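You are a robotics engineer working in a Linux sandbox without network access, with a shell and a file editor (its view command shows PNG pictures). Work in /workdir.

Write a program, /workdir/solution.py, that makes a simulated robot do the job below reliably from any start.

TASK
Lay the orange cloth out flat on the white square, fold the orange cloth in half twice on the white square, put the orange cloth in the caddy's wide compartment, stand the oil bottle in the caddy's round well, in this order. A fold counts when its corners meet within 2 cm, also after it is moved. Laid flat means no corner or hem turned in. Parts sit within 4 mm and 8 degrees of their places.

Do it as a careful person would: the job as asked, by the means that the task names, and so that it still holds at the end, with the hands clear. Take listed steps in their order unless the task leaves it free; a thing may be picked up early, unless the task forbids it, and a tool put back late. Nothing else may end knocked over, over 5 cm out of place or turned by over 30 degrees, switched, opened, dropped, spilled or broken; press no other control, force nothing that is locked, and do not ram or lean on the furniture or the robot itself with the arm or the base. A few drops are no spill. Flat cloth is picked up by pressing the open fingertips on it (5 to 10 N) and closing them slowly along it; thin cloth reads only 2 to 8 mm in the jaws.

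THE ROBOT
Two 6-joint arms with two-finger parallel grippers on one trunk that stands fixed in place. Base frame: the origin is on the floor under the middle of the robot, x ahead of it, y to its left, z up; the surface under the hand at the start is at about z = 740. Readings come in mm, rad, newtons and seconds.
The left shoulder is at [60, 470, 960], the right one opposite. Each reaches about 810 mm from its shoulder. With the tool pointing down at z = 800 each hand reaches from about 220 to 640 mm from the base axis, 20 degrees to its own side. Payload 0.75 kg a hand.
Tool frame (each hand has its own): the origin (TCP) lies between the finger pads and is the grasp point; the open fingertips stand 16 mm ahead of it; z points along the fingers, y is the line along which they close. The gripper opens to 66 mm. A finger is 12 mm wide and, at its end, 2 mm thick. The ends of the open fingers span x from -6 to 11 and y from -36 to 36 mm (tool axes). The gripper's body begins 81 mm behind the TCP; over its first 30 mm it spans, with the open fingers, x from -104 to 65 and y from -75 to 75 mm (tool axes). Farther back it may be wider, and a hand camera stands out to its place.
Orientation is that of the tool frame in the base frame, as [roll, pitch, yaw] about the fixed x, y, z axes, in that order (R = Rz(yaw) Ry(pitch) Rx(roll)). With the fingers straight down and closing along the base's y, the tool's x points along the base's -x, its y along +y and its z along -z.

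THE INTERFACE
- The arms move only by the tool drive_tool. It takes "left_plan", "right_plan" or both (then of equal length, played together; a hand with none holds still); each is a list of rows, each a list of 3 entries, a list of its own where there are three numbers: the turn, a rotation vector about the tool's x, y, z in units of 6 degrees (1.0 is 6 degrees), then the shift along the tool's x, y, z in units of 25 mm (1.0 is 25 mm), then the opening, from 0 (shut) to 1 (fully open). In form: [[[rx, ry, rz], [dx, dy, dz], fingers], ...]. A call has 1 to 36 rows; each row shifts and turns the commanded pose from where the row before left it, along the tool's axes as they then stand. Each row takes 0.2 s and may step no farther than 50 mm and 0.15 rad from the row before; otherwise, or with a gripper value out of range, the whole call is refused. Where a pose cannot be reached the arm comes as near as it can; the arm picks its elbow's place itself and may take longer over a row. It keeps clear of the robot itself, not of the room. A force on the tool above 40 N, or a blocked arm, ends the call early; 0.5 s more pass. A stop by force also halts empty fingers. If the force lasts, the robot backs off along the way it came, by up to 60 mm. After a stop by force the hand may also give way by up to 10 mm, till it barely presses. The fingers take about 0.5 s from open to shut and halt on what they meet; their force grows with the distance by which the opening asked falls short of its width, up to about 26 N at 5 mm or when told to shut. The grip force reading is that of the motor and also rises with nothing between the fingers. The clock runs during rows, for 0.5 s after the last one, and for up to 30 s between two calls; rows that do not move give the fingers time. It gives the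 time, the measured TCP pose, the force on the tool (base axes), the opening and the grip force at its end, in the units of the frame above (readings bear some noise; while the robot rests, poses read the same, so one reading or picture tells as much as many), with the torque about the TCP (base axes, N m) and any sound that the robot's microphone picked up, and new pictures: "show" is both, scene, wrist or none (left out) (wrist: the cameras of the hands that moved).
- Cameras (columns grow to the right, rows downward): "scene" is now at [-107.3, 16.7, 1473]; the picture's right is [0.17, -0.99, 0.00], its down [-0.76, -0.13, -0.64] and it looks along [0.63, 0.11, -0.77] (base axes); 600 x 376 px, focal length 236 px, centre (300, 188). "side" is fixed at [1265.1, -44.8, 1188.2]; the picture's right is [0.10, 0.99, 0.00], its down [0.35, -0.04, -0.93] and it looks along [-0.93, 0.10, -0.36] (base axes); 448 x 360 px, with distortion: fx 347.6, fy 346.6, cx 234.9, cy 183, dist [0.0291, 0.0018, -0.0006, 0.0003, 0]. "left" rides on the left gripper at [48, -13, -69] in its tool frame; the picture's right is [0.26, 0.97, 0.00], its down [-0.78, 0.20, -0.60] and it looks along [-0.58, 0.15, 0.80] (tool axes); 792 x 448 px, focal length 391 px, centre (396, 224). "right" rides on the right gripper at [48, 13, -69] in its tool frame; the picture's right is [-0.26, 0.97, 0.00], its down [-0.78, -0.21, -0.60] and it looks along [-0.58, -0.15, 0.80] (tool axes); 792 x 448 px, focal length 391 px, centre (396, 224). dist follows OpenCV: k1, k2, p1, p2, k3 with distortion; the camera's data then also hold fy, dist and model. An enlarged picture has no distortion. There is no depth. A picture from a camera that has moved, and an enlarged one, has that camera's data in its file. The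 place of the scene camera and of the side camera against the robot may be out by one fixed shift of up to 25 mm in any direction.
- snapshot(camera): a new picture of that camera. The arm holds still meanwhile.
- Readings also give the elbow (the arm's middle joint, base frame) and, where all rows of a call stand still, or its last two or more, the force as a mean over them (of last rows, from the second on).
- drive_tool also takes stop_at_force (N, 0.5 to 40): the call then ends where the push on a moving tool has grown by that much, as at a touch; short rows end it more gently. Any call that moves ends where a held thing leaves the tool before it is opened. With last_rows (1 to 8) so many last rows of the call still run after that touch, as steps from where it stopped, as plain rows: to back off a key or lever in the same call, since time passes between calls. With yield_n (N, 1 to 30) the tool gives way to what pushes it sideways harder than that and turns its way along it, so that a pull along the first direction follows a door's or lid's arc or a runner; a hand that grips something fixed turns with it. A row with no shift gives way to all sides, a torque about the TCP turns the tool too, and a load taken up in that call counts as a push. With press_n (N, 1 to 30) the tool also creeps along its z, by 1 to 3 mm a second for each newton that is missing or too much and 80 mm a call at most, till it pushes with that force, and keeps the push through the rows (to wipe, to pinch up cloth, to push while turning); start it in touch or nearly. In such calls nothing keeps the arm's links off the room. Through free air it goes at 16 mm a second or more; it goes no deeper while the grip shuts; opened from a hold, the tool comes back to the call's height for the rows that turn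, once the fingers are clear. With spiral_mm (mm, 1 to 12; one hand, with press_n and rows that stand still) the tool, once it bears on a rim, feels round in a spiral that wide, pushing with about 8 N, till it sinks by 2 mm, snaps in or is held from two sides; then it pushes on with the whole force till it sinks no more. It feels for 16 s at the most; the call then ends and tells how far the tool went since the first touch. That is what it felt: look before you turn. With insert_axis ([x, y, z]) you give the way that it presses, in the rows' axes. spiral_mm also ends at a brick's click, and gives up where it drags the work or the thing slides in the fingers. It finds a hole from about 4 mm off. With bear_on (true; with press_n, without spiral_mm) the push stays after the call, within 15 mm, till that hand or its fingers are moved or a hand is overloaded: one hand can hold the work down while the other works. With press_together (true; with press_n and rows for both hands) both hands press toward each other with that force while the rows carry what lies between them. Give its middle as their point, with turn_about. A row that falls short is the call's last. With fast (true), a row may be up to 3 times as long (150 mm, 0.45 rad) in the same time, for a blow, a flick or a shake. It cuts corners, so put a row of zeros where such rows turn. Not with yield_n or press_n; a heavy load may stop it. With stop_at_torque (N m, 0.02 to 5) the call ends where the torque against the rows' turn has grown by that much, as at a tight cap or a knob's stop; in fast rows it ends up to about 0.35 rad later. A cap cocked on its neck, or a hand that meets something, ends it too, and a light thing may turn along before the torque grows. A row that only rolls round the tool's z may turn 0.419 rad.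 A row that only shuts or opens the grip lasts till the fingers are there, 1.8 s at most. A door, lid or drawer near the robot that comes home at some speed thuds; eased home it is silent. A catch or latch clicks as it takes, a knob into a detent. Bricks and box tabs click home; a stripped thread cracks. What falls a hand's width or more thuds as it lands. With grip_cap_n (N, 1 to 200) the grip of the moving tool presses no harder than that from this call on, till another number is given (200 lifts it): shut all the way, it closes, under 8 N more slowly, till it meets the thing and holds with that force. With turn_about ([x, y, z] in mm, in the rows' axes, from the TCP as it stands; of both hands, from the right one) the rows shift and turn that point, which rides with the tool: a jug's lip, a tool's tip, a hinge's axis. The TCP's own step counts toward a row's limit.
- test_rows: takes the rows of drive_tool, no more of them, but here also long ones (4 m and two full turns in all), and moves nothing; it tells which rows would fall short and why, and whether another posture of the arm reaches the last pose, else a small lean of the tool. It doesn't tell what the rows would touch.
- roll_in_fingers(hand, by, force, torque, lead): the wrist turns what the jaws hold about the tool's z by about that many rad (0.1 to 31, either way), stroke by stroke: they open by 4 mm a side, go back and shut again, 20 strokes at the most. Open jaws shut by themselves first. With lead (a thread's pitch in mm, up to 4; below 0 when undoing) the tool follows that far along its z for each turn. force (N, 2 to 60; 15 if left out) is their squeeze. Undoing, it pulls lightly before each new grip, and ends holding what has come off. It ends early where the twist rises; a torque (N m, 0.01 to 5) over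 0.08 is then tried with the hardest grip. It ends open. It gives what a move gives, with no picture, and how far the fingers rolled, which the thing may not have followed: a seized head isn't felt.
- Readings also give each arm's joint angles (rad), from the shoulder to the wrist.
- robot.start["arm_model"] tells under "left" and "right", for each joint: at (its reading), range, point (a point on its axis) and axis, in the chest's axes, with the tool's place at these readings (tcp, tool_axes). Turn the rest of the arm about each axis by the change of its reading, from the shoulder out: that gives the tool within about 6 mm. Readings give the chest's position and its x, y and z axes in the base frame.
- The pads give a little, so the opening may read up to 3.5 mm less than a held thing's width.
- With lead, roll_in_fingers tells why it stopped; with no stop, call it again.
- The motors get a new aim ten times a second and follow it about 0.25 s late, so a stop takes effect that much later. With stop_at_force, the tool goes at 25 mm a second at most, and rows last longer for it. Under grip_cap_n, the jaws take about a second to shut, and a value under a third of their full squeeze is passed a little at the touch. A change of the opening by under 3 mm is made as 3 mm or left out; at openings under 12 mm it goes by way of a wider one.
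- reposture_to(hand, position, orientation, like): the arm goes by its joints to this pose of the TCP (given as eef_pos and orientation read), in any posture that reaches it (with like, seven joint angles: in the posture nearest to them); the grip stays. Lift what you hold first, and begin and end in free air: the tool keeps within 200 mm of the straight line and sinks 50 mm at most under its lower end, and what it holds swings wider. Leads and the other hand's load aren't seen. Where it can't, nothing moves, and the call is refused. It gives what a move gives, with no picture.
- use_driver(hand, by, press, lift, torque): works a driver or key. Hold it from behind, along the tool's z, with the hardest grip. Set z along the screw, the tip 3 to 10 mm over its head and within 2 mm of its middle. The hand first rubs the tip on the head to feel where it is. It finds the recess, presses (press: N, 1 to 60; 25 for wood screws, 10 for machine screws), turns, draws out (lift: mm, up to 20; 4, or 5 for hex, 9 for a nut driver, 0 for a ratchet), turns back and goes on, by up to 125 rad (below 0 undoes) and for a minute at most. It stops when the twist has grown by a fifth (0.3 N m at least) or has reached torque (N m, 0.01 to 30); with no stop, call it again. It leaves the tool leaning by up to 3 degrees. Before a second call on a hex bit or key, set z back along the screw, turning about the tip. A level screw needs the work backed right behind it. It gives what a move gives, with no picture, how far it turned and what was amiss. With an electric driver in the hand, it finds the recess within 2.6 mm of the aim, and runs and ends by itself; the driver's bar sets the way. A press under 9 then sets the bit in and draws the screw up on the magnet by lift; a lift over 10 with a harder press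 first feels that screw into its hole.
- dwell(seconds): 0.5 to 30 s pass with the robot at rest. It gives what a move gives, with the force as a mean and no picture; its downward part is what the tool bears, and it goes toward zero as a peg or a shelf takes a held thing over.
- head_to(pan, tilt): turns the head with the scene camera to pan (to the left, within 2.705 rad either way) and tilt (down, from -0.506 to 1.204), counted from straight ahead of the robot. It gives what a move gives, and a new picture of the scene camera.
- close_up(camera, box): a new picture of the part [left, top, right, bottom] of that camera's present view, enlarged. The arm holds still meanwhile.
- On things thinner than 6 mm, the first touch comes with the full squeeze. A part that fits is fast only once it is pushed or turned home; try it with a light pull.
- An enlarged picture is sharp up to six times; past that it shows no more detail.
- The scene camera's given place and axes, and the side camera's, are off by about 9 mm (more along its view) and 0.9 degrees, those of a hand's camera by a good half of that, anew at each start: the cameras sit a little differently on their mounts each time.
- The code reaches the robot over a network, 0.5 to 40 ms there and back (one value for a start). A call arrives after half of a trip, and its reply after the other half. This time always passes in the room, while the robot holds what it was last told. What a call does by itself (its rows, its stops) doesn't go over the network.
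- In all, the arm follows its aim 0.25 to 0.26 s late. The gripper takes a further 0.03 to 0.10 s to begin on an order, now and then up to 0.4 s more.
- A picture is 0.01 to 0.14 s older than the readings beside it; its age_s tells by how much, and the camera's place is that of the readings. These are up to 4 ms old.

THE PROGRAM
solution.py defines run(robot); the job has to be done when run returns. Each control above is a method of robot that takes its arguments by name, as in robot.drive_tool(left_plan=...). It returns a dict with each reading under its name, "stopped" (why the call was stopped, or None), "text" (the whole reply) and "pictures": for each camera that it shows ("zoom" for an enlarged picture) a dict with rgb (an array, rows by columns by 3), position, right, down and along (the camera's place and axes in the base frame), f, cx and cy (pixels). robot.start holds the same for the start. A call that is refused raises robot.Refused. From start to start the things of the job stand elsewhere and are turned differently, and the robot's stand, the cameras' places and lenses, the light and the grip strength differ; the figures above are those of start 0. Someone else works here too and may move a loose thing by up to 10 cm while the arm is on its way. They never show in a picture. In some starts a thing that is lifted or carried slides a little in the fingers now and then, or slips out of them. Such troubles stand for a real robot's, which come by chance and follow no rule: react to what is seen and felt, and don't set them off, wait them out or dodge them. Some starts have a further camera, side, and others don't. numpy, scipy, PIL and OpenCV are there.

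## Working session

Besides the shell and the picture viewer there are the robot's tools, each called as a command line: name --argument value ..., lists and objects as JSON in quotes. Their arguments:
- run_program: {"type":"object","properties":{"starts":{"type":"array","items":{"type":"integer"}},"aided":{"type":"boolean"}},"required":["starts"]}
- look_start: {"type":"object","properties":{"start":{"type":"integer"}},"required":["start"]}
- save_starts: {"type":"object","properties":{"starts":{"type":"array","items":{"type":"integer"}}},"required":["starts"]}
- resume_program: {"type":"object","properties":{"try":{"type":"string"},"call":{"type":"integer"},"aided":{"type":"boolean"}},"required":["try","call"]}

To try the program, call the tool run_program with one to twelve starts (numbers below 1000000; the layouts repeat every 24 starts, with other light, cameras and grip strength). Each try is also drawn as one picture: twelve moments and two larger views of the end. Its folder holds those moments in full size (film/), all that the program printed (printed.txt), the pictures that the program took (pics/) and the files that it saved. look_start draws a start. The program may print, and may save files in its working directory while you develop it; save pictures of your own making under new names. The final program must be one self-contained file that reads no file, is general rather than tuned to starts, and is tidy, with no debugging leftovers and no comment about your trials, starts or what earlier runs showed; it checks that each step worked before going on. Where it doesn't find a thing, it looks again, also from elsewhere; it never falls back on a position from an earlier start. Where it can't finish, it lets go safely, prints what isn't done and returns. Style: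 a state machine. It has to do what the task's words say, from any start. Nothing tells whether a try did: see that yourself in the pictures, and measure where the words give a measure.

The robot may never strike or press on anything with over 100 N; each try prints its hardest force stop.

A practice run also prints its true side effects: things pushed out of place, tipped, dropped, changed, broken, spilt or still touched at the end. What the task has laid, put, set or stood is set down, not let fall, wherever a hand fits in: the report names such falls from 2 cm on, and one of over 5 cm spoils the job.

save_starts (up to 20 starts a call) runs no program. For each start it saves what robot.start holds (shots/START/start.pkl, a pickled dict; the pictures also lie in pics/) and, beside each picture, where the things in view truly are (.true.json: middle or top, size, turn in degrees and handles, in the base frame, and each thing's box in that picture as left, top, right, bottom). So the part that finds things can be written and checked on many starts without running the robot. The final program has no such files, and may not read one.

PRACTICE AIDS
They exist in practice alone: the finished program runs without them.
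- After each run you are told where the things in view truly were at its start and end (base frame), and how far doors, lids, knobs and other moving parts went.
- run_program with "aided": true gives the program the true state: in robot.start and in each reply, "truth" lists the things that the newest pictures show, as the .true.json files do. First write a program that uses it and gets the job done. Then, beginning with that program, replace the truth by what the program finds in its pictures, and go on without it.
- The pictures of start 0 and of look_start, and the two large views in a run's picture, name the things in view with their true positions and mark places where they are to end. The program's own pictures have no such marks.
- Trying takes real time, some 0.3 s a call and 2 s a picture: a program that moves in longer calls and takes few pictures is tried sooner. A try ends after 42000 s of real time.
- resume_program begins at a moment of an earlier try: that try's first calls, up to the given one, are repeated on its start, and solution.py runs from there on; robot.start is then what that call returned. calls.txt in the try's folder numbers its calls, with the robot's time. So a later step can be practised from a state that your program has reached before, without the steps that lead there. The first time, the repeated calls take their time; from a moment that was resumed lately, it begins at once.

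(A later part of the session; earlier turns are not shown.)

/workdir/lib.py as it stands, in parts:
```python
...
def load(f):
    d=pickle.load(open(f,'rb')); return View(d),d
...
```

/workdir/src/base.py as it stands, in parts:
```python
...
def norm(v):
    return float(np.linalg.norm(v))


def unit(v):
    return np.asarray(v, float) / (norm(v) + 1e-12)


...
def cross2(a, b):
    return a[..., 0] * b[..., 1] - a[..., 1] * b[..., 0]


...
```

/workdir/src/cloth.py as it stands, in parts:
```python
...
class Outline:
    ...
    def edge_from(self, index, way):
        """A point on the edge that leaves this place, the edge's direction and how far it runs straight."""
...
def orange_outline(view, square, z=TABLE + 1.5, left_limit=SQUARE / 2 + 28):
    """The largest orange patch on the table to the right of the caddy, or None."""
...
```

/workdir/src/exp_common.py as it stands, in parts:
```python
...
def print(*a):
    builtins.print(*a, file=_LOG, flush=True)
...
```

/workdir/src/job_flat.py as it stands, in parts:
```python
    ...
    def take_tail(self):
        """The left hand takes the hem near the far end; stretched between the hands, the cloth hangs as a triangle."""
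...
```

```bash
cd /workdir; cat src/r10.py src/e3.py src/exp_common.py src/cloth.py build.sh ms.sh lib.py; ls sur sur/out4 sur/out5 | head -80
```

```text
class Exp(Dev):
    lays = 0; tugs = 0
    def __init__(self, robot):
        super().__init__(robot); self.handler.hang = self.hang
    def hang(self):
        A = self.arms; hs = [h for h in HANDS if h in self.handler.held]
        if not hs: return
        P = np.mean([A.pose(h)[0] for h in hs], 0); z = P[2]
        v = self.eyes.scene(np.vstack([raised(rectangle(P, (240, 380)), TABLE), raised(rectangle(P, (60, 380)), z + 30)]))
        self.t = truth(self.robot.seen); self.keep('hang', v, None, self.t); self.note('hang', hs)
    def look_caddy(self):
        M = self.well - WELL_TO_COMPARTMENT * heading(self.caddy_yaw)
        v = self.eyes.scene(raised(rectangle(M, (280, 300)), 760)); self.t = truth(self.robot.seen); self.keep('stowed', v, None, self.t)
    def see_cloth(self):
        o = super().see_cloth()
        if o is not None and (o.area > .7 * 9e4 or self.tag.startswith('check')):
            s = Sheet(o); print('   sheet sides', s.sides, 'gaps', s.gaps, 'wav', np.array(s.waviness), 'yaw %.2f' % s.yaw, 'mid', s.middle - self.square, 'corner', np.array([t.cornerness for t in s.tips]))
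        return o
    def lies_flat(self):
        if self.tag == 'survey' and self.tugs >= 1 and self.lays >= 2 and self.cloth.area > .92 * 9e4: return True
        return super().lies_flat() or (self.lays >= 3 and self.cloth.area > .9 * 9e4)
    def well_placed(self):
        return self.tugs >= 2 or (super().well_placed() and (self.tugs or self.var % 2))
    def tug(self):
        self.tugs += 1; return super().tug()
    def lay_open(self, away):
        self.lays += 1; print('   LAY away', away, [(h, round(p.yaw, 2), round(p.tilt, 2), round(p.askew, 2), p.opening) for h, p in self.handler.held.items()]); return super().lay_open(away)
    def corner_pinch(self, hand, tip, other):
        along = unit(other - tip.place)
        if self.geo == 'hem' or self.tag == 'take_apex': return super().corner_pinch(hand, tip, other)
        if self.geo == 'tip': return Pinch.at_tip(hand, tip, 14., 34.)
        n = turned(along, np.pi / 2); n *= np.sign(n @ tip.inward)
        return Pinch.along_hem(hand, tip.place + 12 * n, n, tip.inward, 10., 36.)
    def stack_pinch(self, corner, inward):
        return Pinch('left', corner + self.stack_inset * inward, inward, 50.)
    def stack_release(self, way):
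        if self.var % 3 == 0: self.handler.let_go(['left'], sweep=20 * way)
        else: self.handler.unpinch(['left'])
    def check_stowed(self):
        super().check_stowed(); return None

def setup(J):
    J.geo = ['hem', 'hem', 'tip', 'norm'][J.var // 3 % 4]; J.stack_inset = [-4., 12.][J.var // 12 % 2]
    print('VAR', J.geo, J.stack_inset, 'tug', not J.var % 2, 'unpinch', J.var % 3 > 0)
def run(robot):
    global Dev
    Dev = Exp
    J = begin(robot); A = J.arms; setup(J); state = J.take_tip
    while state and A.last['time_s'] < 225:
        state = step(J, state)
    print('END', state, A.last['time_s'])

class Dev(Job):
    n = 0; pics = False
    def note(self, tag, touch=None, pic=False):
        A = self.arms
        s = f"{tag:8s} t={A.last['time_s']:.1f} real={time.time()-T0:.0f}"
        for h in (touch or HANDS):
            s += f" | {h[0]} at{A.pose(h)[0]} lag{A.pose(h)[0]-A.aim(h)[0]} F{np.array(A.last[h + '_contact_force'])} w{A.width(h)}" + (f" off{A.pose(h)[0]-touch[h]}" if isinstance(touch, dict) else '')
        print(s)
        if pic and self.pics:
            self.n += 1
            for h in (touch or HANDS):
                im = self.robot.r.snapshot(camera=h)['pictures'][h]['rgb']
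                cv2.imwrite(f'w{self.n:02d}_{tag}_{h[0]}.jpg', im[..., ::-1])
    tag = ''
    def __init__(self, robot):
        super().__init__(robot); self.handler.note = self.note
    def see_cloth(self):
        o = super().see_cloth(); self.t = truth(self.robot.seen)
        self.keep(self.tag, self.view, o, self.t)
        return o
    def keep(self, tag, v, o, t):
        self.n += 1
        print('LOOK', tag, 'area %.2f' % (o.area / 9e4) if o else None, t and np.array(t['own_corners']).astype(int).tolist(), t and t['lies_open'], t and {k: x for k, x in t.items() if k not in ('own_corners','lies_open','name','corners','centre','box')})
        pickle.dump(dict(rgb=v.rgb.astype(np.uint8), position=v.position, right=v.axes[:, 0], down=v.axes[:, 1], along=v.axes[:, 2], f=v.f, cx=v.centre[0] + .5, cy=v.centre[1] + .5, square=self.square, truth=t, hands={h: (*self.arms.pose(h), self.arms.width(h)) for h in HANDS}, dS=getattr(self, 'dS', 0)), open(f'v{self.n:02d}_{tag}.pkl', 'wb'))
        im = np.ascontiguousarray(v.rgb.astype(np.uint8)[..., ::-1])
        if o:
            cv2.polylines(im, [v.project(raised(o.points, 741.5)).round().astype(np.int32)], True, (255, 0, 0), 1)
            for p in o.tips:
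                u = v.project(raised(p.place, 741.5)).astype(int); cv2.putText(im, '%d/%.1f' % (np.degrees(p.angle), p.cornerness), tuple(u), 0, .4, (0, 90, 0), 1)
        if t:
            for k, c in enumerate(t['own_corners']):
                cv2.circle(im, tuple(v.project(np.array(c) + np.r_[self.dS, 0]).astype(int)), 3, (0, 0, 255), -1)
        cv2.imwrite(f'a{self.n:02d}_{tag}.jpg', im)
    def snap(self, tag, P, r=230):
        v = self.eyes.scene(np.array([P + np.array(d) * r for d in ((1,1,0),(-1,1,0),(1,-1,0),(-1,-1,0))]))
        self.t = truth(self.robot.seen); self.keep(tag, v, None, self.t)

class Spy:
    def __init__(self, robot):
        self.r = robot; self.start = robot.start; self.Refused = robot.Refused; self.seen = robot.start
    def __getattr__(self, name):
        def call(**k):
            r = getattr(self.r, name)(**k)
            if name == 'close_up' or r.get('pictures'): self.seen = r
            if r.get('stopped') or 'out of reach' in r['text']: print('  STOP', name, r.get('stopped'), [l for l in r['text'].split('\n') if 'out of reach' in l])
            for l in r['text'].split('\n'):
                if 'sound' in l or 'hear' in l or 'microphone' in l: print('  SOUND', l)
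            return r
        return call

def begin(robot):
    J = Dev(Spy(robot)); A = J.arms
    print('cal', J.calibrate()); S = J.square
    J.dS = S - np.array(truth(robot.start, 'white square')['top'][:2]); print('dS', J.dS, J.square_yaw)
    print('STATE', dict(square=S.tolist(), yaw=float(J.square_yaw), dS=J.dS.tolist(), offsets={h: A.offsets[h].round(5).tolist() for h in HANDS}, mount={h: J.eyes.mount[h].round(5).tolist() for h in HANDS}, pos=J.eyes.whole.position.tolist(), axes=J.eyes.whole.axes.tolist()))
    J.var = int(round(robot.start['left_eef_pos'][0] * 10)); J.rng = np.random.default_rng(J.var)
    return J

def TC(J): return np.array(J.t['own_corners']) + np.r_[J.dS, 0]
def step(J, state):
    J.tag = state.__name__; print('##', J.tag, J.arms.last['time_s']); return state()
def savev(J, tag, v, **k):
    pickle.dump(dict(rgb=v.rgb.astype(np.uint8), position=v.position, right=v.axes[:, 0], down=v.axes[:, 1], along=v.axes[:, 2], f=v.f, cx=v.centre[0] + .5, cy=v.centre[1] + .5, square=J.square, dS=J.dS, truth=J.robot.seen.get('truth'), hands={h: (*J.arms.pose(h), J.arms.width(h)) for h in HANDS}, **k), open(f'{tag}.pkl', 'wb'))

import time, pickle, builtins
_LOG = open('log.txt', 'w')
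def print(*a):
    builtins.print(*a, file=_LOG, flush=True)
T0 = time.time()
np.set_printoptions(precision=1, suppress=True, linewidth=200)
def log(A, tag):
    s = f"{tag:10s} t={A.last['time_s']:.1f} real={time.time()-T0:.0f}"
    for h in HANDS:
        s += f" | {h[0]} aim{A.aim[h][0]} got{A.read(h)[0]} F{A.force(h)} w{A.width(h)}"
    print(s)
def truth(r, name='orange cloth'):
    for t in r.get('truth') or []:
        if t['name'] == name: return t
def proj(c, P):
    d = np.asarray(P, float) - c['position']
    return np.stack([c['cx'] + c['f'] * (d @ c['right']) / (d @ c['along']), c['cy'] + c['f'] * (d @ c['down']) / (d @ c['along'])], -1)
def zoom(robot, name, cam, P, r):
    uv = proj(cam, P); k = cam['f'] * r / ((np.asarray(P) - cam['position']) @ cam['along'])
    H, W = cam['rgb'].shape[:2]
    rep = robot.close_up(camera=name, box=[int(max(0, uv[0] - k)), int(max(0, uv[1] - k)), int(min(W, uv[0] + k)), int(min(H, uv[1] + k))])
    t = truth(rep)
    if t: print('   cloth', t.get('own_corners'), t.get('lies_open'), t.get('top_z'), {k: v for k, v in t.items() if k not in ('own_corners','lies_open','top_z','name','corners')})
    return rep


# ---------------------------------------------------------------- the cloth's outline

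class Outline:
    """The cloth's silhouette on the table, counter-clockwise in steps of 2 mm, with its tips."""

    STEP = 2.0

    def __init__(self, points):
        if np.sum(cross2(points, np.roll(points, -1, 0))) < 0:
            points = points[::-1]
        closed = np.vstack([points, points[:1]])
        run = np.concatenate([[0], np.cumsum(np.linalg.norm(np.diff(closed, axis=0), axis=1))])
        marks = np.arange(0, run[-1], self.STEP)
        self.points = np.column_stack([np.interp(marks, run, closed[:, k]) for k in (0, 1)])
        self.contour = self.points.astype(np.float32)
        moments = cv2.moments(self.contour)
        self.area = moments["m00"]
        self.middle = np.array([moments["m10"], moments["m01"]]) / max(self.area, 1.0)
        self.tips = self.find_tips()

    def depth(self, point):
        """How far inside the outline a point lies."""
        return cv2.pointPolygonTest(self.contour, (float(point[0]), float(point[1])), True)

    def edge_from(self, index, way):
        """A point on the edge that leaves this place, the edge's direction and how far it runs straight."""
        ahead = self.points[(index + way * np.arange(min(170, len(self.points) // 2))) % len(self.points)]
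        run = 10
        while run < len(ahead) - 1:
            chord = unit(ahead[run + 1] - ahead[2])
            if np.abs(cross2(ahead[2:run + 1] - ahead[2], chord)).max() > 2.5 + 0.02 * run:
                break
            run += 1
        part = ahead[3:int(np.clip(0.7 * run, 10, 25))]
        direction = np.linalg.svd(part - part.mean(0))[2][0]
        return part.mean(0), direction * np.sign(direction @ (part[-1] - part[0])), run * self.STEP

    def find_tips(self):
        if len(self.points) < 60:
            return []
        before, after = self.points - np.roll(self.points, 8, 0), np.roll(self.points, -8, 0) - self.points
        bend = np.arctan2(cross2(before, after), np.sum(before * after, 1))
        bend = ndimage.gaussian_filter1d(bend, 1.0, mode="wrap")
        tips = []
        for index in np.flatnonzero((bend == ndimage.maximum_filter1d(bend, 13, mode="wrap")) & (bend > 0.4)):
            (p, a, run_a), (q, b, run_b) = self.edge_from(index, 1), self.edge_from(index, -1)
            angle = np.arctan2(cross2(a, b), a @ b) % (2 * np.pi)
            place = self.points[index]
            if 0.3 < angle < 2.6:
                meeting = p + a * cross2(q - p, b) / cross2(a, b)
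                place = place + (meeting - place) * min(1.0, 4.0 / (norm(meeting - place) + 1e-9))
                tips.append(Tip(place, turned(a, angle / 2), angle, (run_a, run_b), norm(meeting - self.points[index])))
        return tips

    def farthest(self, scores):
        """The tip at the point with the highest score, or a blunt stand-in for one."""
        place = self.points[np.argmax(scores)]
        near = [tip for tip in self.tips if norm(tip.place - place) < 14]
        return max(near, key=lambda tip: tip.cornerness) if near else Tip(place, unit(self.middle - place), 2.4, (0, 0), 10.0)


class Sheet:
    """An outline taken as four-sided. Corners run near right, far right, far left, near left."""

    def __init__(self, outline):
        points = outline.points
        box = cv2.boxPoints(cv2.minAreaRect(outline.contour))
        yaw = wrapped(bearing(box[1] - box[0]), np.pi / 2)
        scores = [points @ heading(yaw + (k - 1.5) * np.pi / 2) for k in range(4)]
        self.tips = [outline.farthest(score) for score in scores]
        ends = [int(np.argmax(score)) for score in scores]
        lines, self.waviness = [], []
        for first, last in zip(ends, ends[1:] + ends[:1]):
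            side = np.roll(points, -first, 0)[:max((last - first) % len(points), 6)]
            side = side[len(side) // 6:-(len(side) // 6)].astype(np.float32)
            direction, point = cv2.fitLine(side, cv2.DIST_HUBER, 2, 0.01, 0.01).reshape(2, 2).astype(float)
            lines.append((point, direction))
            self.waviness.append(float(np.abs(cross2(side - point, direction)).max()))
        self.corners = np.array([p + a * cross2(q - p, b) / cross2(a, b) if abs(cross2(a, b)) > 0.5 else points[end]
                                 for (p, a), (q, b), end in zip(lines, lines[-1:] + lines[:-1], ends)])
        edges = np.roll(self.corners, -1, 0) - self.corners
        self.sides = np.linalg.norm(edges, axis=1)
        self.gaps = np.array([max(0.0, -outline.depth(corner)) for corner in self.corners])
        self.middle = self.corners.mean(0)
        self.yaw = bearing(edges[0] - edges[2] + turned(edges[1] - edges[3], -np.pi / 2))


class Tip:
    """A convex bend of the outline."""

    def __init__(self, place, inward, angle, runs, bluntness):
        self.place, self.inward, self.angle, self.runs = place, inward, angle, runs
        # Where a fold crosses a hem the outline is obtuse, so a sharper tip is likely one of the cloth's corners.
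        self.cornerness = float(np.interp(np.degrees(angle), [20, 45, 80, 96, 110], [0.5, 0.75, 1.0, 1.0, 0.05])
                                * np.interp(min(runs), [20, 45], [0.6, 1.0])
                                * np.interp(bluntness * np.sin(angle / 2), [3, 10], [1.0, 0.5]))


def orange_outline(view, square, z=TABLE + 1.5, left_limit=SQUARE / 2 + 28):
    """The largest orange patch on the table to the right of the caddy, or None."""
    rgb = cv2.GaussianBlur(view.rgb, (0, 0), 0.7)
    pixels = np.stack(np.indices(rgb.shape[:2])[::-1], -1)
    offset = view.on_plane(pixels, z) - square
    table = (offset[..., 0] > -TABLE_FRONT - 12) & (offset[..., 0] < 380) & (offset[..., 1] > -TABLE_RIGHT - 5) & (offset[..., 1] < left_limit)
    logs = np.log(rgb + 6)
    red, yellow, light = logs[..., 0] - logs[..., 1], logs[..., 0] - logs[..., 2], logs[..., 0]
    from_square = np.abs(offset).max(-1) - SQUARE / 2
    bare = table & (from_square > 10) & view.clear_of_stand(pixels)
    if bare.sum() < 500:
        return None
    bare &= np.abs(yellow - np.percentile(yellow[bare], 35)) < 0.12
    red, yellow, light = (value - np.median(value[bare]) for value in (red, yellow, light))
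    orange = np.maximum(red / 0.075, yellow / 0.26)
    core = table & (orange > 1.3) & (light > -0.3)
    if core.sum() < 100:
        return None
    shadow = np.interp(-light, [0.15, 0.5, 1.0], [0.0, 1.8, 4.0])
    level = np.median(orange[core])
    mask = table & (orange > np.where(from_square < -2, 0.12 * level - 0.3 + 0.5 * shadow, min(1.0, 0.38 * level) + shadow))
    mask = cv2.morphologyEx(mask.astype(np.uint8), cv2.MORPH_CLOSE, np.ones((3, 3)))
    labels, count = ndimage.label(cv2.morphologyEx(mask, cv2.MORPH_OPEN, np.ones((2, 2)), anchor=(0, 0)))
    if not count:
        return None
    patch = labels == 1 + np.argmax(np.bincount(labels[core], minlength=count + 1)[1:])
    patch = (ndimage.binary_dilation(patch, iterations=2) & (mask > 0)).astype(np.uint8)
    patch = cv2.morphologyEx(patch, cv2.MORPH_CLOSE, cv2.getStructuringElement(cv2.MORPH_ELLIPSE, (13, 13)))
    contour = max(cv2.findContours(patch, cv2.RETR_EXTERNAL, cv2.CHAIN_APPROX_NONE)[0], key=len)
    points = view.on_plane(ndimage.gaussian_filter1d(contour[:, 0].astype(float), 1.0, axis=0, mode="wrap"), z)
    if len(points) < 60:
        return None
    outline = Outline(points)
    return outline if outline.area > 0.08 * CLOTH ** 2 else None
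#!/bin/sh
cd /workdir; cat src/base.py src/vision.py src/cloth.py src/things.py src/handling.py src/grip.py src/job_look.py src/job_flat.py src/job_fold.py src/job_bottle.py src/exp_common.py src/e3.py "$@" > solution.py; python3 -m py_compile solution.py
#!/bin/sh
# ms.sh RUN START... : one strip per start of the table looks
cd /workdir; r=$1; shift; python3 - $r "$@" <<'P'
import sys,glob,cv2,numpy as np,os
r=sys.argv[1]; ims=[]; C=int(os.environ.get('C',7)); w=1820//C; h=int(w*.66); pat=os.environ.get('P','free held end').split()
for k in sys.argv[2:]:
    fs=[f for f in sorted(glob.glob(f'runs/{r}_start{k}/[aw]*.jpg'),key=lambda f:os.path.basename(f)[1:]) if any('_'+p in os.path.basename(f) for p in pat)]
    for f in fs:
        i=cv2.imread(f); q=min(w/i.shape[1],h/i.shape[0]); i=cv2.resize(i,None,fx=q,fy=q,interpolation=cv2.INTER_AREA); t=np.zeros((h,w,3),np.uint8); t[:min(h,i.shape[0]),:min(w,i.shape[1])]=i[:h,:w]
        cv2.putText(t,k+':'+os.path.basename(f)[1:-4],(2,11),0,.42,(255,0,0),1); ims.append(t)
    while len(ims)%C and not os.environ.get('T'): ims.append(np.zeros((h,w,3),np.uint8))
while len(ims)%C: ims.append(np.zeros((h,w,3),np.uint8))
cv2.imwrite(os.environ.get('O','pics/m.png'),np.vstack([np.hstack(ims[i:i+C]) for i in range(0,len(ims),C)]))
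P
import pickle,glob,sys
exec(open('/workdir/src/base.py').read()+open('/workdir/src/vision.py').read()+open('/workdir/src/cloth.py').read()+open('/workdir/src/things.py').read())
np.set_printoptions(precision=1,suppress=True,linewidth=200)
def load(f):
    d=pickle.load(open(f,'rb')); return View(d),d
def rect(v,c,size,z,k=2.0):
    g=np.stack(np.meshgrid(np.arange(size[0]/2,-size[0]/2,-1/k),np.arange(size[1]/2,-size[1]/2,-1/k),indexing='ij'),-1)+c
    p=v.project(raised(g,z)).astype(np.float32)
    return cv2.remap(v.rgb,p[...,0],p[...,1],cv2.INTER_LINEAR).astype(np.uint8)[...,::-1].copy()
def sheet(ims,c,out='/workdir/pics/m.png'):
    h=max(i.shape[0] for i in ims); w=max(i.shape[1] for i in ims)
    W=np.zeros((h*((len(ims)+c-1)//c),w*c,3),np.uint8)
    for k,i in enumerate(ims): W[k//c*h:k//c*h+i.shape[0],k%c*w:k%c*w+i.shape[1]]=i
    cv2.imwrite(out,W)
def tru(d,name):
    return next((t for t in d['truth'] or [] if name in t['name']),None)
sur:
a.py
b.py
f1.py
f1a.txt
mock.py
out0
out1
out4
out5
rec.py
sur.py
t0.py
t1.py

sur/out4:
a01_take_tip.jpg
a02_take_tail.jpg
a03_hang.jpg
a04_take_apex.jpg
a05_hang.jpg
a06_survey.jpg
a07_take_tip.jpg
a08_take_tail.jpg
a09_take_tip.jpg
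a10_take_tail.jpg
a11_take_tip.jpg
a12_take_tail.jpg
a13_hang.jpg
a14_take_apex.jpg
a15_take_tip.jpg
a16_take_tail.jpg
a17_take_tip.jpg
a18_take_tail.jpg
a19_take_tip.jpg
a20_take_tail.jpg
a21_take_tip.jpg
a22_take_tail.jpg
a23_hang.jpg
a24_take_apex.jpg
a25_hang.jpg
log.txt
v01_take_tip.pkl
v02_take_tail.pkl
v03_hang.pkl
v04_take_apex.pkl
v05_hang.pkl
v06_survey.pkl
v07_take_tip.pkl
v08_take_tail.pkl
v09_take_tip.pkl
v10_take_tail.pkl
v11_take_tip.pkl
v12_take_tail.pkl
v13_hang.pkl
v14_take_apex.pkl
v15_take_tip.pkl
v16_take_tail.pkl
v17_take_tip.pkl
v18_take_tail.pkl
v19_take_tip.pkl
v20_take_tail.pkl
v21_take_tip.pkl
v22_take_tail.pkl
v23_hang.pkl
v24_take_apex.pkl
v25_hang.pkl

sur/out5:
a01_take_tip.jpg
a02_take_tail.jpg
a03_take_tip.jpg
a04_take_tail.jpg
a05_take_tip.jpg
a06_take_tail.jpg
a07_hang.jpg
a08_take_apex.jpg
a09_take_tip.jpg
a10_take_tail.jpg
a11_take_tip.jpg
```

```bash
cd /workdir; cat sur/mock.py; sed -i 's/state = J.take_tip$/state = J.survey if getattr(robot, "flat", False) else J.take_tip/' src/r10.py; ls runs | tr '\n' ' '; ls runs/008_start0 runs/007_start0 | tr '\n' ' '
```

```text
# local mock of the robot interface (my own stand-in physics), for smoke tests only
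import sys, os; sys.path.insert(0,'/workdir/sur')
from rec import *
Z=np.array([0,0,740.])
class Refused(Exception): pass
class Mock:
    Refused=Refused
    def __init__(m,seed,S=None,flat=False):
        rng=m.rng=np.random.default_rng(seed); m.S=np.array(S or [(450,60),(500,10),(500,110),(400,10),(600,10),(500,-90),(550,60)][seed%7],float)
        s=m.s=Sim(tc=.01,n=14,young=3e3,visc=1.5,mu=.8,mut=.8)
        if not flat: heap(s,rng)
        to=m.S if flat else np.array([m.S[0]-40,m.S[1]-370]); s.d.qpos.reshape(-1,3)[:,:2]+=(to-s.P[:,:2].mean(0))/1000; mujoco.mj_forward(s.m,s.d)
        m.t=0; m.idle=0; m.cmd={h:(np.array([300+rng.uniform(0,30),SIDE[h]*200,1050.]),attitude()) for h in HANDS}; m.w={h:66. for h in HANDS}; m.held={h:False for h in HANDS}; m.open={h:[] for h in HANDS}
        m.pan,m.tilt=0,.85; m.start=m.reply({'scene':m.scene()}); m.calls=0
    def scene(m,box=(0,0,600,376)):
        t=m.tilt; l,tp,r,b=box; k=min(600/(r-l),376/(b-tp)); W,H=int((r-l)*k),int((b-tp)*k)
        return m.render(np.array([-107,0,1473.]),np.array([0,-1,0.]),np.array([-np.sin(t),0,-np.cos(t)]),np.array([np.cos(t),0,-np.sin(t)]),236*k,(300-l)*k,(188-tp)*k,W,H)
    def wrist(m,h):
        p,R=m.cmd[h]; g=SIDE[h]; B=np.array([[.26*g,.97,0],[-.78,.2*g,-.6],[-.58,.15*g,.8]]); u,_,v=np.linalg.svd(B); B=u@v@R.T
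        return m.render(p+R@[48,-13*g,-69],*B,391,396,224,792,448)
    def render(m,pos,right,down,along,f,cx,cy,W,H):
        B=np.array([right,down,along]); im=np.full((H,W,3),120,np.uint8)
        def poly(P,c,n=1):
            P=np.concatenate([np.linspace(a,b,n,endpoint=False) for a,b in zip(P,np.roll(P,-1,0))]) if n>1 else P
            Q=(P-pos)@B.T; Q=Q[Q[:,2]>15]
            if len(Q)>2: cv2.fillConvexPoly(im,cv2.convexHull(((Q[:,:2]/Q[:,2:]*f+[cx-.5,cy-.5])*8).astype(np.int32)),c,cv2.LINE_AA,3)
        poly(raised(rectangle(m.S+[30,60],(760,1300)),740),(160,135,110),30); poly(raised(rectangle(m.S,380),740),(195,195,195),30)
        P=m.s.P+Z; T=P[m.s.tri]; n=np.cross(T[:,1]-T[:,0],T[:,2]-T[:,0]); n=np.abs(n[:,2])/np.linalg.norm(n,axis=1)
        for k in np.argsort(-np.linalg.norm(T.mean(1)-pos,axis=1)): poly(T[k],(np.array([175,115,50])*(.75+.25*n[k])).tolist())
        poly(raised(rectangle(np.array([50,0.]),(244,1200)),833),(60,60,70),30)
        return dict(rgb=im,position=pos,right=right,down=down,along=along,f=f,cx=cx,cy=cy)
    def reply(m,pics=None,text=''):
        r=dict(time_s=m.t,stopped=None,text=text,pictures=pics or {})
        for h in HANDS:
            p,R=m.cmd[h]; p=p+max(0,740.5+9*norm(R[:2,2])-(p+16*R[:,2])[2])*UP
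            r.update({h+'_eef_pos':p.tolist(),h+'_orientation':Rotation.from_matrix(R).as_euler('xyz').tolist(),h+'_contact_force':[0,0,0],h+'_grip_width':max(m.w[h],2.*m.held[h]),h+'_grip_force':0,h+'_joint angles':[0]*7})
        r['truth']=[dict(name='orange cloth',own_corners=(m.s.corners()+Z).round().tolist(),lies_open=round(outline(m.s).area/9e4,2) if pics else 0,top_z=round(m.s.P[:,2].max()+740)),dict(name='white square',top=[*m.S,740])]
        return r
    def tip(m,h): p,R=m.cmd[h]; t=p+16*R[:,2]-Z; t[2]=max(t[2],1); return t
    def step(m,T):
        m.t+=T; g={h[0]:(m.tip(h)+m.off[h],) for h in HANDS if m.held[h]}; m.idle=0 if g else m.idle+T
        if m.idle<1: m.s.go(T,**g)
    off={}
    def drive_tool(m,left_plan=None,right_plan=None,show=None,fast=False,**o):
        plans={h:p for h,p in (('left',left_plan),('right',right_plan)) if p is not None}; n={len(p) for p in plans.values()}; text=''; m.calls+=1
        assert len(n)==1 and 1<=min(n)<=36
        for k in range(min(n)):
            for h,p in plans.items():
                r,d,f=p[k]; r=np.radians(6)*np.array(r); d=25*np.array(d); assert 0<=f<=1 and norm(r)<=.15*(1+2*fast) and norm(d)<=50*(1+2*fast)
                P,R=m.cmd[h]; P,R=P+R@d,R@spin(r); tip=P+16*R[:,2]
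                if extension(h,tip,R)>596: text='out of reach'; print('MOCK out of reach',h,tip.round()); break
                if abs(wrist_bend(h,tip,R))<.12: print('MOCK singular',h,tip.round())
                m.cmd[h]=(P,R); w=f*66
                if w>12: m.open[h]=(m.open[h]+[(m.tip(h),w)] if w<m.w[h] else [(m.tip(h),w)])[-5:]
                if w<8 and m.w[h]>=8:
                    c,ww=m.open[h][0] if m.open[h] else (m.tip(h),20); q=(m.s.P-raised(c,m.tip(h)[2]))@R; cost=np.maximum(np.abs(q[:,0])/13,np.abs(q[:,1])/(ww/2+5))+(q[:,2]>14)*9+(q[:,2]<-60)*9
                    idx=np.flatnonzero(cost<max(1,min(cost.min()+.01,1.4)))
                    if len(idx):
                        m.s.grab(h[0],idx); m.held[h]=True; m.off[h]=2*UP; E=m.s.e0+'lr'.index(h[0])*m.s.n**2+idx; m.s.m.eq_data[E,3:6]*=.5
                if w>=8 and m.held[h]: m.s.drop(h[0]); m.held[h]=False
                m.w[h]=w
            if text: break
            m.step(.2)
        m.step(.5)
        return m.reply({h:m.wrist(h) for h in plans} if show=='wrist' else None,text)
    def reposture_to(m,**k): return m.reply()
    def dwell(m,seconds): m.step(seconds); return m.reply()
    def head_to(m,pan,tilt): m.tilt=tilt; return m.reply({'scene':m.scene()})
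    def snapshot(m,camera): return m.reply({camera:m.scene() if camera=='scene' else m.wrist(camera)})
    def close_up(m,camera,box): return m.reply({'zoom':m.scene(box)})
if __name__=='__main__':
    import importlib.util
    seed=int(sys.argv[1]); d=f'/workdir/sur/out{seed}'; os.system(f'rm -rf {d}; mkdir -p {d}'); os.chdir(d)
    spec=importlib.util.spec_from_file_location('sol','/workdir/solution.py'); sol=importlib.util.module_from_spec(spec); spec.loader.exec_module(sol)
    m=Mock(seed,flat='flat' in sys.argv)
    def cal(J): J.park(); J.eyes.turn_head(0,.85); J.square=m.S.copy(); return True
    sol.joint_lag=lambda *a:np.zeros(6)
    def sc(J): J.well=m.S+[101.5,330]; return J.eyes.scene(raised(rectangle(m.S+[20,420],(520,560)),780))
    sol.Job.see_caddy=sc; sol.Job.calibrate=cal; sol.run(m); print('done',seed,m.t,m.calls)
003_start0 004_start0 004_start2 004_start5 004_start7 005_start0 005_start10 005_start16 005_start22 005_start3 005_start8 006_start0 006_start10 006_start16 006_start22 006_start3 006_start8 007_start0 007_start1 007_start10 007_start11 007_start13 007_start15 007_start2 007_start23 007_start4 007_start5 007_start8 007_start9 008_start0 008_start1 008_start10 008_start11 008_start13 008_start2 008_start3 008_start4 008_start5 008_start6 008_start7 008_start8 009_start10 010_start2 011_start0 011_start10 011_start11 011_start12 011_start13 011_start15 011_start17 011_start2 011_start21 011_start4 011_start5 011_start8 012_start0 012_start10 012_start11 012_start12 012_start13 012_start15 012_start17 012_start2 012_start21 012_start4 012_start5 012_start8 013_start0 013_start10 013_start11 013_start13 013_start2 013_start21 014_start0 014_start10 014_start11 014_start12 014_start13 014_start15 014_start17 014_start2 014_start21 014_start4 014_start5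 014_start8 runs/007_start0: a01_free.jpg a02_hang.jpg a03_shaken.jpg a04_held.jpg a05_tri.jpg a06_trishaken.jpg a07_held.jpg a08_spread.jpg a09_free.jpg a10_hang.jpg a11_shaken.jpg a12_free.jpg a13_hang.jpg a14_shaken.jpg a15_held.jpg a16_tri.jpg a17_trishaken.jpg a18_held.jpg a19_spread.jpg a20_free.jpg a21_hang.jpg a22_shaken.jpg a23_end.jpg calls.txt film film.png log.txt pics printed.txt solution.py v01_free.pkl v02_hang.pkl v03_shaken.pkl v04_held.pkl v05_tri.pkl v06_trishaken.pkl v07_held.pkl v08_spread.pkl v09_free.pkl v10_hang.pkl v11_shaken.pkl v12_free.pkl v13_hang.pkl v14_shaken.pkl v15_held.pkl v16_tri.pkl v17_trishaken.pkl v18_held.pkl v19_spread.pkl v20_free.pkl v21_hang.pkl v22_shaken.pkl v23_end.pkl  runs/008_start0: a01_survey.jpg a02_take_tip.jpg a03_take_tail.jpg a04_take_tip.jpg a05_take_tail.jpg a06_take_tip.jpg a07_take_tail.jpg a08_take_apex.jpg a09_survey.jpg a10_take_tip.jpg a11_take_tail.jpg a12_take_apex.jpg a13_survey.jpg a14_take_tip.jpg a15_take_tail.jpg a16_take_tip.jpg a17_take_tail.jpg a18_take_apex.jpg calls.txt film film.png log.txt pics printed.txt solution.py v01_survey.pkl v02_take_tip.pkl v03_take_tail.pkl v04_take_tip.pkl v05_take_tail.pkl v06_take_tip.pkl v07_take_tail.pkl v08_take_apex.pkl v09_survey.pkl v10_take_tip.pkl v11_take_tail.pkl v12_take_apex.pkl v13_survey.pkl v14_take_tip.pkl v15_take_tail.pkl v16_take_tip.pkl v17_take_tail.pkl v18_take_apex.pkl 
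```

```bash
cd /workdir; mkdir -p runs/m_start4 runs/m_start5; cp sur/out4/*.jpg runs/m_start4; cp sur/out5/*.jpg runs/m_start5; P="take hang survey" C=8 T=1 ./ms.sh m 4 5; rm -r runs/m_start*
```

```text
(no output)
```

View /workdir/pics/m.png

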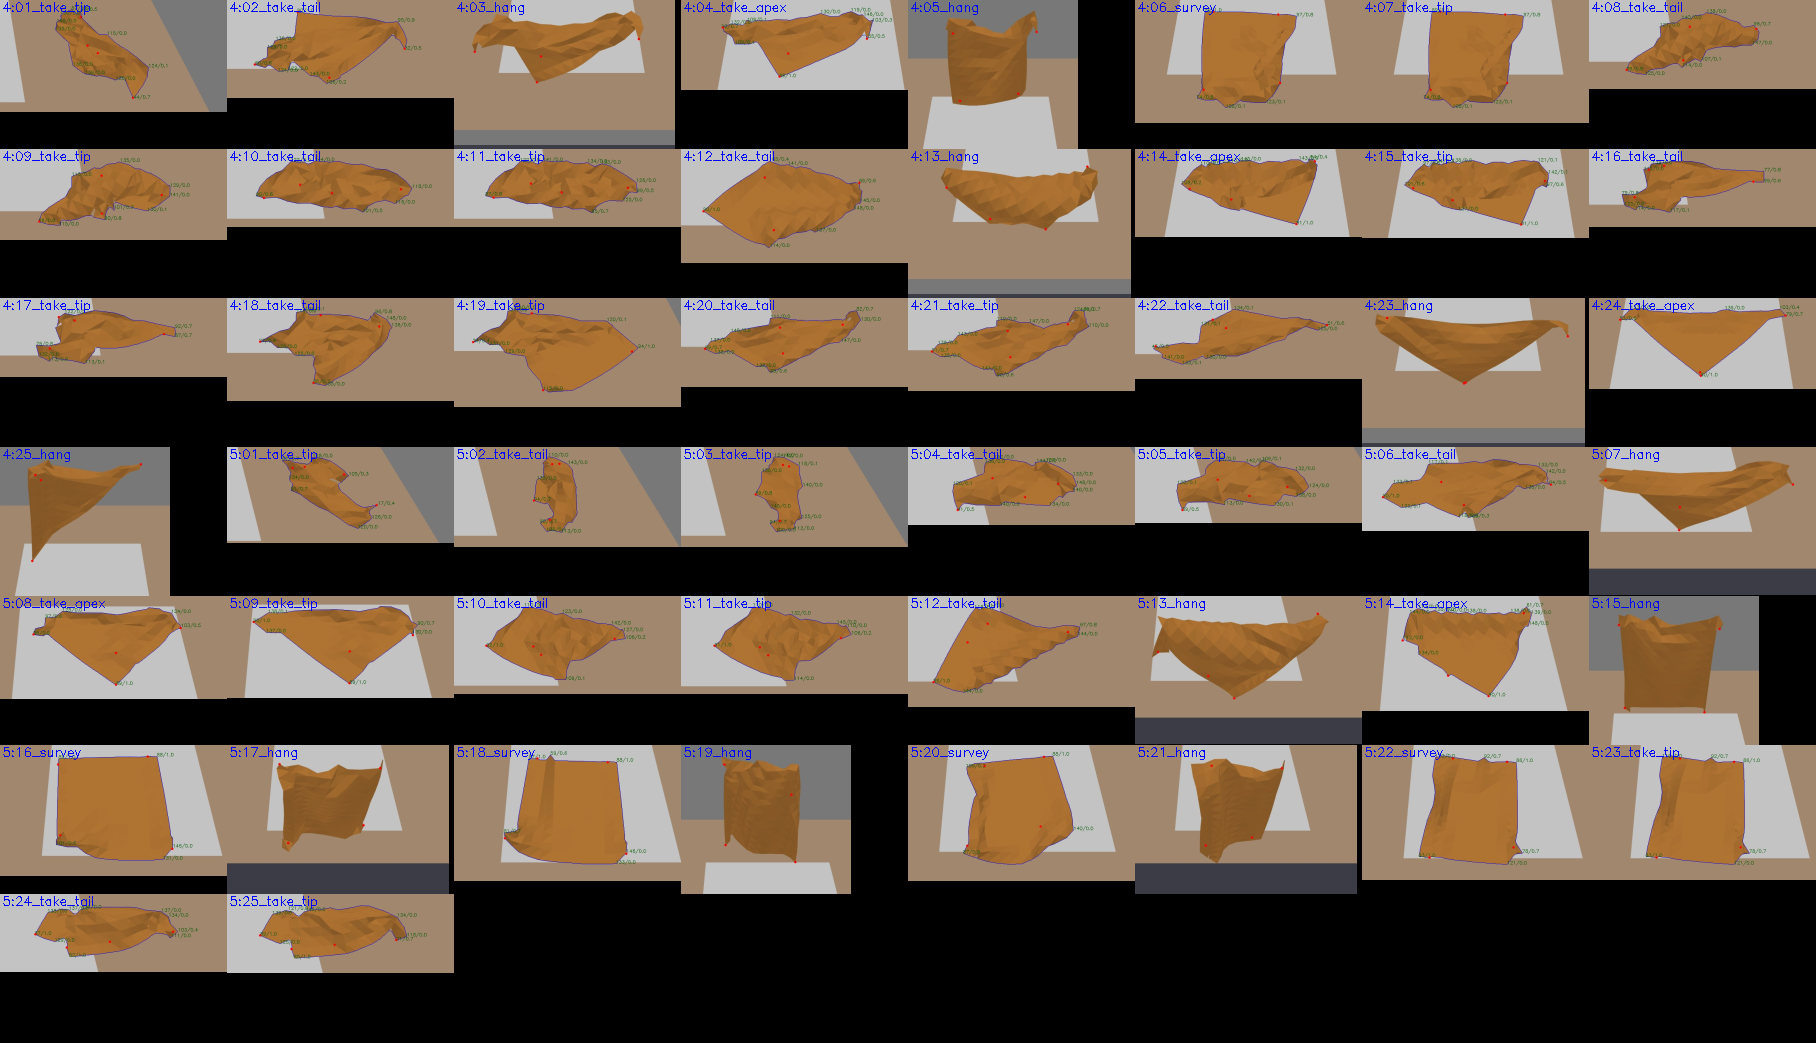

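```bash
cd /workdir; ./build.sh src/r10.py; sed -i "s/m=Mock(seed,flat='flat' in sys.argv)/m=Mock(seed,flat='flat' in sys.argv); m.flat='flat' in sys.argv/" sur/mock.py; (timeout 500 python3 sur/mock.py 1 flat > /tmp/m1.txt 2>&1 &) ; (timeout 500 python3 sur/mock.py 5 flat > /tmp/m5.txt 2>&1 &); cat > an13.py <<'E'
from lib import *
ims=[]
for f in sorted(glob.glob('runs/008_start*/v*take_tail.pkl'))+sorted(glob.glob('runs/007_start*/v04_held.pkl')):
    v,d=load(f); o=orange_outline(v,d['square'])
    if o is None: continue
    an=d['hands']['right'][0][:2]; r=np.linalg.norm(o.points-an,axis=1); tail=o.points[r.argmax()]
    C=np.array(d['truth']['own_corners'])[:,:2]+d['dS']
    s=[]
    for way in (1,-1):
        _,di,run=o.edge_from(int(r.argmax()),way); st=int(np.clip(run-16,56,90)/2); sp=o.points[(r.argmax()+way*st)%len(r)]
        s.append((run,round(abs(cross2(unit(sp-tail),unit(an-tail))),2)))
    print(f[5:],'anchor-corner %.0f tail-corner %.0f len %.0f min %.0f'%(np.linalg.norm(C-an,axis=1).min(),np.linalg.norm(C-tail,axis=1).min(),r.max(),r.min()),s)
E
python3 an13.py
```

```text
008_start0/v03_take_tail.pkl anchor-corner 25 tail-corner 13 len 300 min 11 [(26.0, np.float64(0.9)), (88.0, np.float64(0.73))]
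008_start0/v05_take_tail.pkl anchor-corner 15 tail-corner 12 len 296 min 6 [(124.0, np.float64(0.8)), (26.0, np.float64(0.84))]
008_start0/v07_take_tail.pkl anchor-corner 11 tail-corner 3 len 350 min 5 [(52.0, np.float64(0.9)), (66.0, np.float64(0.39))]
008_start0/v11_take_tail.pkl anchor-corner 33 tail-corner 5 len 342 min 5 [(20.0, np.float64(0.05)), (28.0, np.float64(0.85))]
008_start0/v15_take_tail.pkl anchor-corner 74 tail-corner 4 len 291 min 8 [(76.0, np.float64(0.39)), (150.0, np.float64(0.91))]
008_start0/v17_take_tail.pkl anchor-corner 9 tail-corner 4 len 355 min 3 [(38.0, np.float64(0.56)), (24.0, np.float64(0.61))]
008_start1/v03_take_tail.pkl anchor-corner 40 tail-corner 6 len 327 min 8 [(34.0, np.float64(0.72)), (188.0, np.float64(0.85))]
008_start1/v07_take_tail.pkl anchor-corner 22 tail-corner 1 len 403 min 3 [(30.0, np.float64(0.4)), (56.0, np.float64(0.71))]
008_start1/v14_take_tail.pkl anchor-corner 22 tail-corner 4 len 386 min 0 [(190.0, np.float64(0.79)), (40.0, np.float64(0.46))]
008_start10/v03_take_tail.pkl anchor-corner 7 tail-corner 60 len 333 min 9 [(38.0, np.float64(0.85)), (86.0, np.float64(0.76))]
008_start11/v03_take_tail.pkl anchor-corner 28 tail-corner 11 len 322 min 7 [(122.0, np.float64(0.86)), (28.0, np.float64(0.74))]
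008_start11/v05_take_tail.pkl anchor-corner 19 tail-corner 2 len 380 min 4 [(60.0, np.float64(0.6)), (96.0, np.float64(0.76))]
008_start13/v03_take_tail.pkl anchor-corner 35 tail-corner 1 len 254 min 9 [(60.0, np.float64(0.7)), (72.0, np.float64(0.72))]
008_start13/v05_take_tail.pkl anchor-corner 7 tail-corner 2 len 352 min 11 [(86.0, np.float64(0.75)), (54.0, np.float64(0.61))]
008_start2/v03_take_tail.pkl anchor-corner 11 tail-corner 2 len 376 min 2 [(92.0, np.float64(0.85)), (136.0, np.float64(0.55))]
008_start3/v03_take_tail.pkl anchor-corner 38 tail-corner 41 len 285 min 3 [(52.0, np.float64(0.87)), (146.0, np.float64(0.51))]
008_start3/v05_take_tail.pkl anchor-corner 30 tail-corner 4 len 292 min 8 [(42.0, np.float64(0.37)), (72.0, np.float64(0.92))]
008_start3/v07_take_tail.pkl anchor-corner 13 tail-corner 3 len 333 min 9 [(58.0, np.float64(0.39)), (110.0, np.float64(0.87))]
008_start3/v11_take_tail.pkl anchor-corner 10 tail-corner 25 len 225 min 10 [(46.0, np.float64(0.88)), (28.0, np.float64(0.5))]
008_start3/v13_take_tail.pkl anchor-corner 62 tail-corner 11 len 297 min 5 [(50.0, np.float64(0.42)), (62.0, np.float64(0.98))]
008_start3/v15_take_tail.pkl anchor-corner 3 tail-corner 10 len 344 min 9 [(154.0, np.float64(0.78)), (24.0, np.float64(0.79))]
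008_start3/v18_take_tail.pkl anchor-corner 10 tail-corner 3 len 354 min 14 [(32.0, np.float64(0.61)), (118.0, np.float64(0.49))]
008_start4/v03_take_tail.pkl anchor-corner 24 tail-corner 1 len 332 min 13 [(40.0, np.float64(0.44)), (30.0, np.float64(0.57))]
008_start4/v07_take_tail.pkl anchor-corner 70 tail-corner 15 len 295 min 13 [(40.0, np.float64(0.89)), (34.0, np.float64(0.27))]
008_start4/v09_take_tail.pkl anchor-corner 37 tail-corner 8 len 306 min 12 [(70.0, np.float64(0.89)), (28.0, np.float64(0.97))]
008_start4/v11_take_tail.pkl anchor-corner 13 tail-corner 10 len 397 min 2 [(26.0, np.float64(0.29)), (38.0, np.float64(0.64))]
008_start4/v15_take_tail.pkl anchor-corner 15 tail-corner 2 len 340 min 12 [(54.0, np.float64(0.63)), (230.0, np.float64(0.7))]
008_start4/v18_take_tail.pkl anchor-corner 14 tail-corner 2 len 339 min 4 [(60.0, np.float64(0.64)), (62.0, np.float64(0.72))]
008_start5/v04_take_tail.pkl anchor-corner 23 tail-corner 0 len 325 min 10 [(92.0, np.float64(0.82)), (114.0, np.float64(0.6))]
008_start5/v07_take_tail.pkl anchor-corner 6 tail-corner 4 len 352 min 8 [(22.0, np.float64(0.21)), (66.0, np.float64(0.84))]
008_start6/v03_take_tail.pkl anchor-corner 20 tail-corner 5 len 349 min 1 [(42.0, np.float64(0.62)), (74.0, np.float64(0.88))]
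008_start7/v03_take_tail.pkl anchor-corner 9 tail-corner 33 len 273 min 13 [(46.0, np.float64(0.86)), (76.0, np.float64(0.55))]
008_start7/v05_take_tail.pkl anchor-corner 9 tail-corner 5 len 367 min 9 [(58.0, np.float64(0.74)), (132.0, np.float64(0.68))]
008_start7/v09_take_tail.pkl anchor-corner 30 tail-corner 14 len 289 min 14 [(50.0, np.float64(0.83)), (120.0, np.float64(0.85))]
008_start7/v11_take_tail.pkl anchor-corner 30 tail-corner 13 len 271 min 17 [(50.0, np.float64(0.75)), (74.0, np.float64(0.92))]
008_start7/v13_take_tail.pkl anchor-corner 12 tail-corner 6 len 337 min 13 [(86.0, np.float64(0.78)), (40.0, np.float64(0.6))]
008_start7/v16_take_tail.pkl anchor-corner 7 tail-corner 2 len 320 min 18 [(32.0, np.float64(0.29)), (86.0, np.float64(0.67))]
008_start7/v18_take_tail.pkl anchor-corner 10 tail-corner 9 len 362 min 9 [(28.0, np.float64(0.2)), (76.0, np.float64(0.83))]
008_start8/v03_take_tail.pkl anchor-corner 8 tail-corner 28 len 262 min 7 [(112.0, np.float64(0.17)), (118.0, np.float64(0.87))]
008_start8/v05_take_tail.pkl anchor-corner 25 tail-corner 18 len 299 min 8 [(76.0, np.float64(0.75)), (42.0, np.float64(0.94))]
008_start8/v07_take_tail.pkl anchor-corner 26 tail-corner 20 len 306 min 12 [(76.0, np.float64(0.75)), (44.0, np.float64(0.94))]
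008_start8/v09_take_tail.pkl anchor-corner 15 tail-corner 18 len 262 min 4 [(44.0, np.float64(0.92)), (64.0, np.float64(0.8))]
008_start8/v11_take_tail.pkl anchor-corner 15 tail-corner 6 len 376 min 7 [(66.0, np.float64(0.82)), (100.0, np.float64(0.68))]
008_start8/v15_take_tail.pkl anchor-corner 21 tail-corner 12 len 352 min 4 [(42.0, np.float64(0.84)), (28.0, np.float64(0.38))]
007_start0/v04_held.pkl anchor-corner 12 tail-corner 4 len 382 min 6 [(20.0, np.float64(0.3)), (50.0, np.float64(0.6))]
007_start10/v04_held.pkl anchor-corner 7 tail-corner 7 len 376 min 9 [(20.0, np.float64(0.45)), (54.0, np.float64(0.69))]
007_start11/v04_held.pkl anchor-corner 4 tail-corner 2 len 390 min 9 [(146.0, np.float64(0.78)), (148.0, np.float64(0.64))]
007_start15/v04_held.pkl anchor-corner 6 tail-corner 4 len 356 min 3 [(20.0, np.float64(0.4)), (38.0, np.float64(0.8))]
007_start2/v04_held.pkl anchor-corner 4 tail-corner 3 len 391 min 6 [(74.0, np.float64(0.8)), (146.0, np.float64(0.63))]
007_start5/v04_held.pkl anchor-corner 17 tail-corner 12 len 374 min 3 [(32.0, np.float64(0.9)), (86.0, np.float64(0.7))]
007_start9/v04_held.pkl anchor-corner 3 tail-corner 50 len 354 min 1 [(32.0, np.float64(0.44)), (26.0, np.float64(0.84))]
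```

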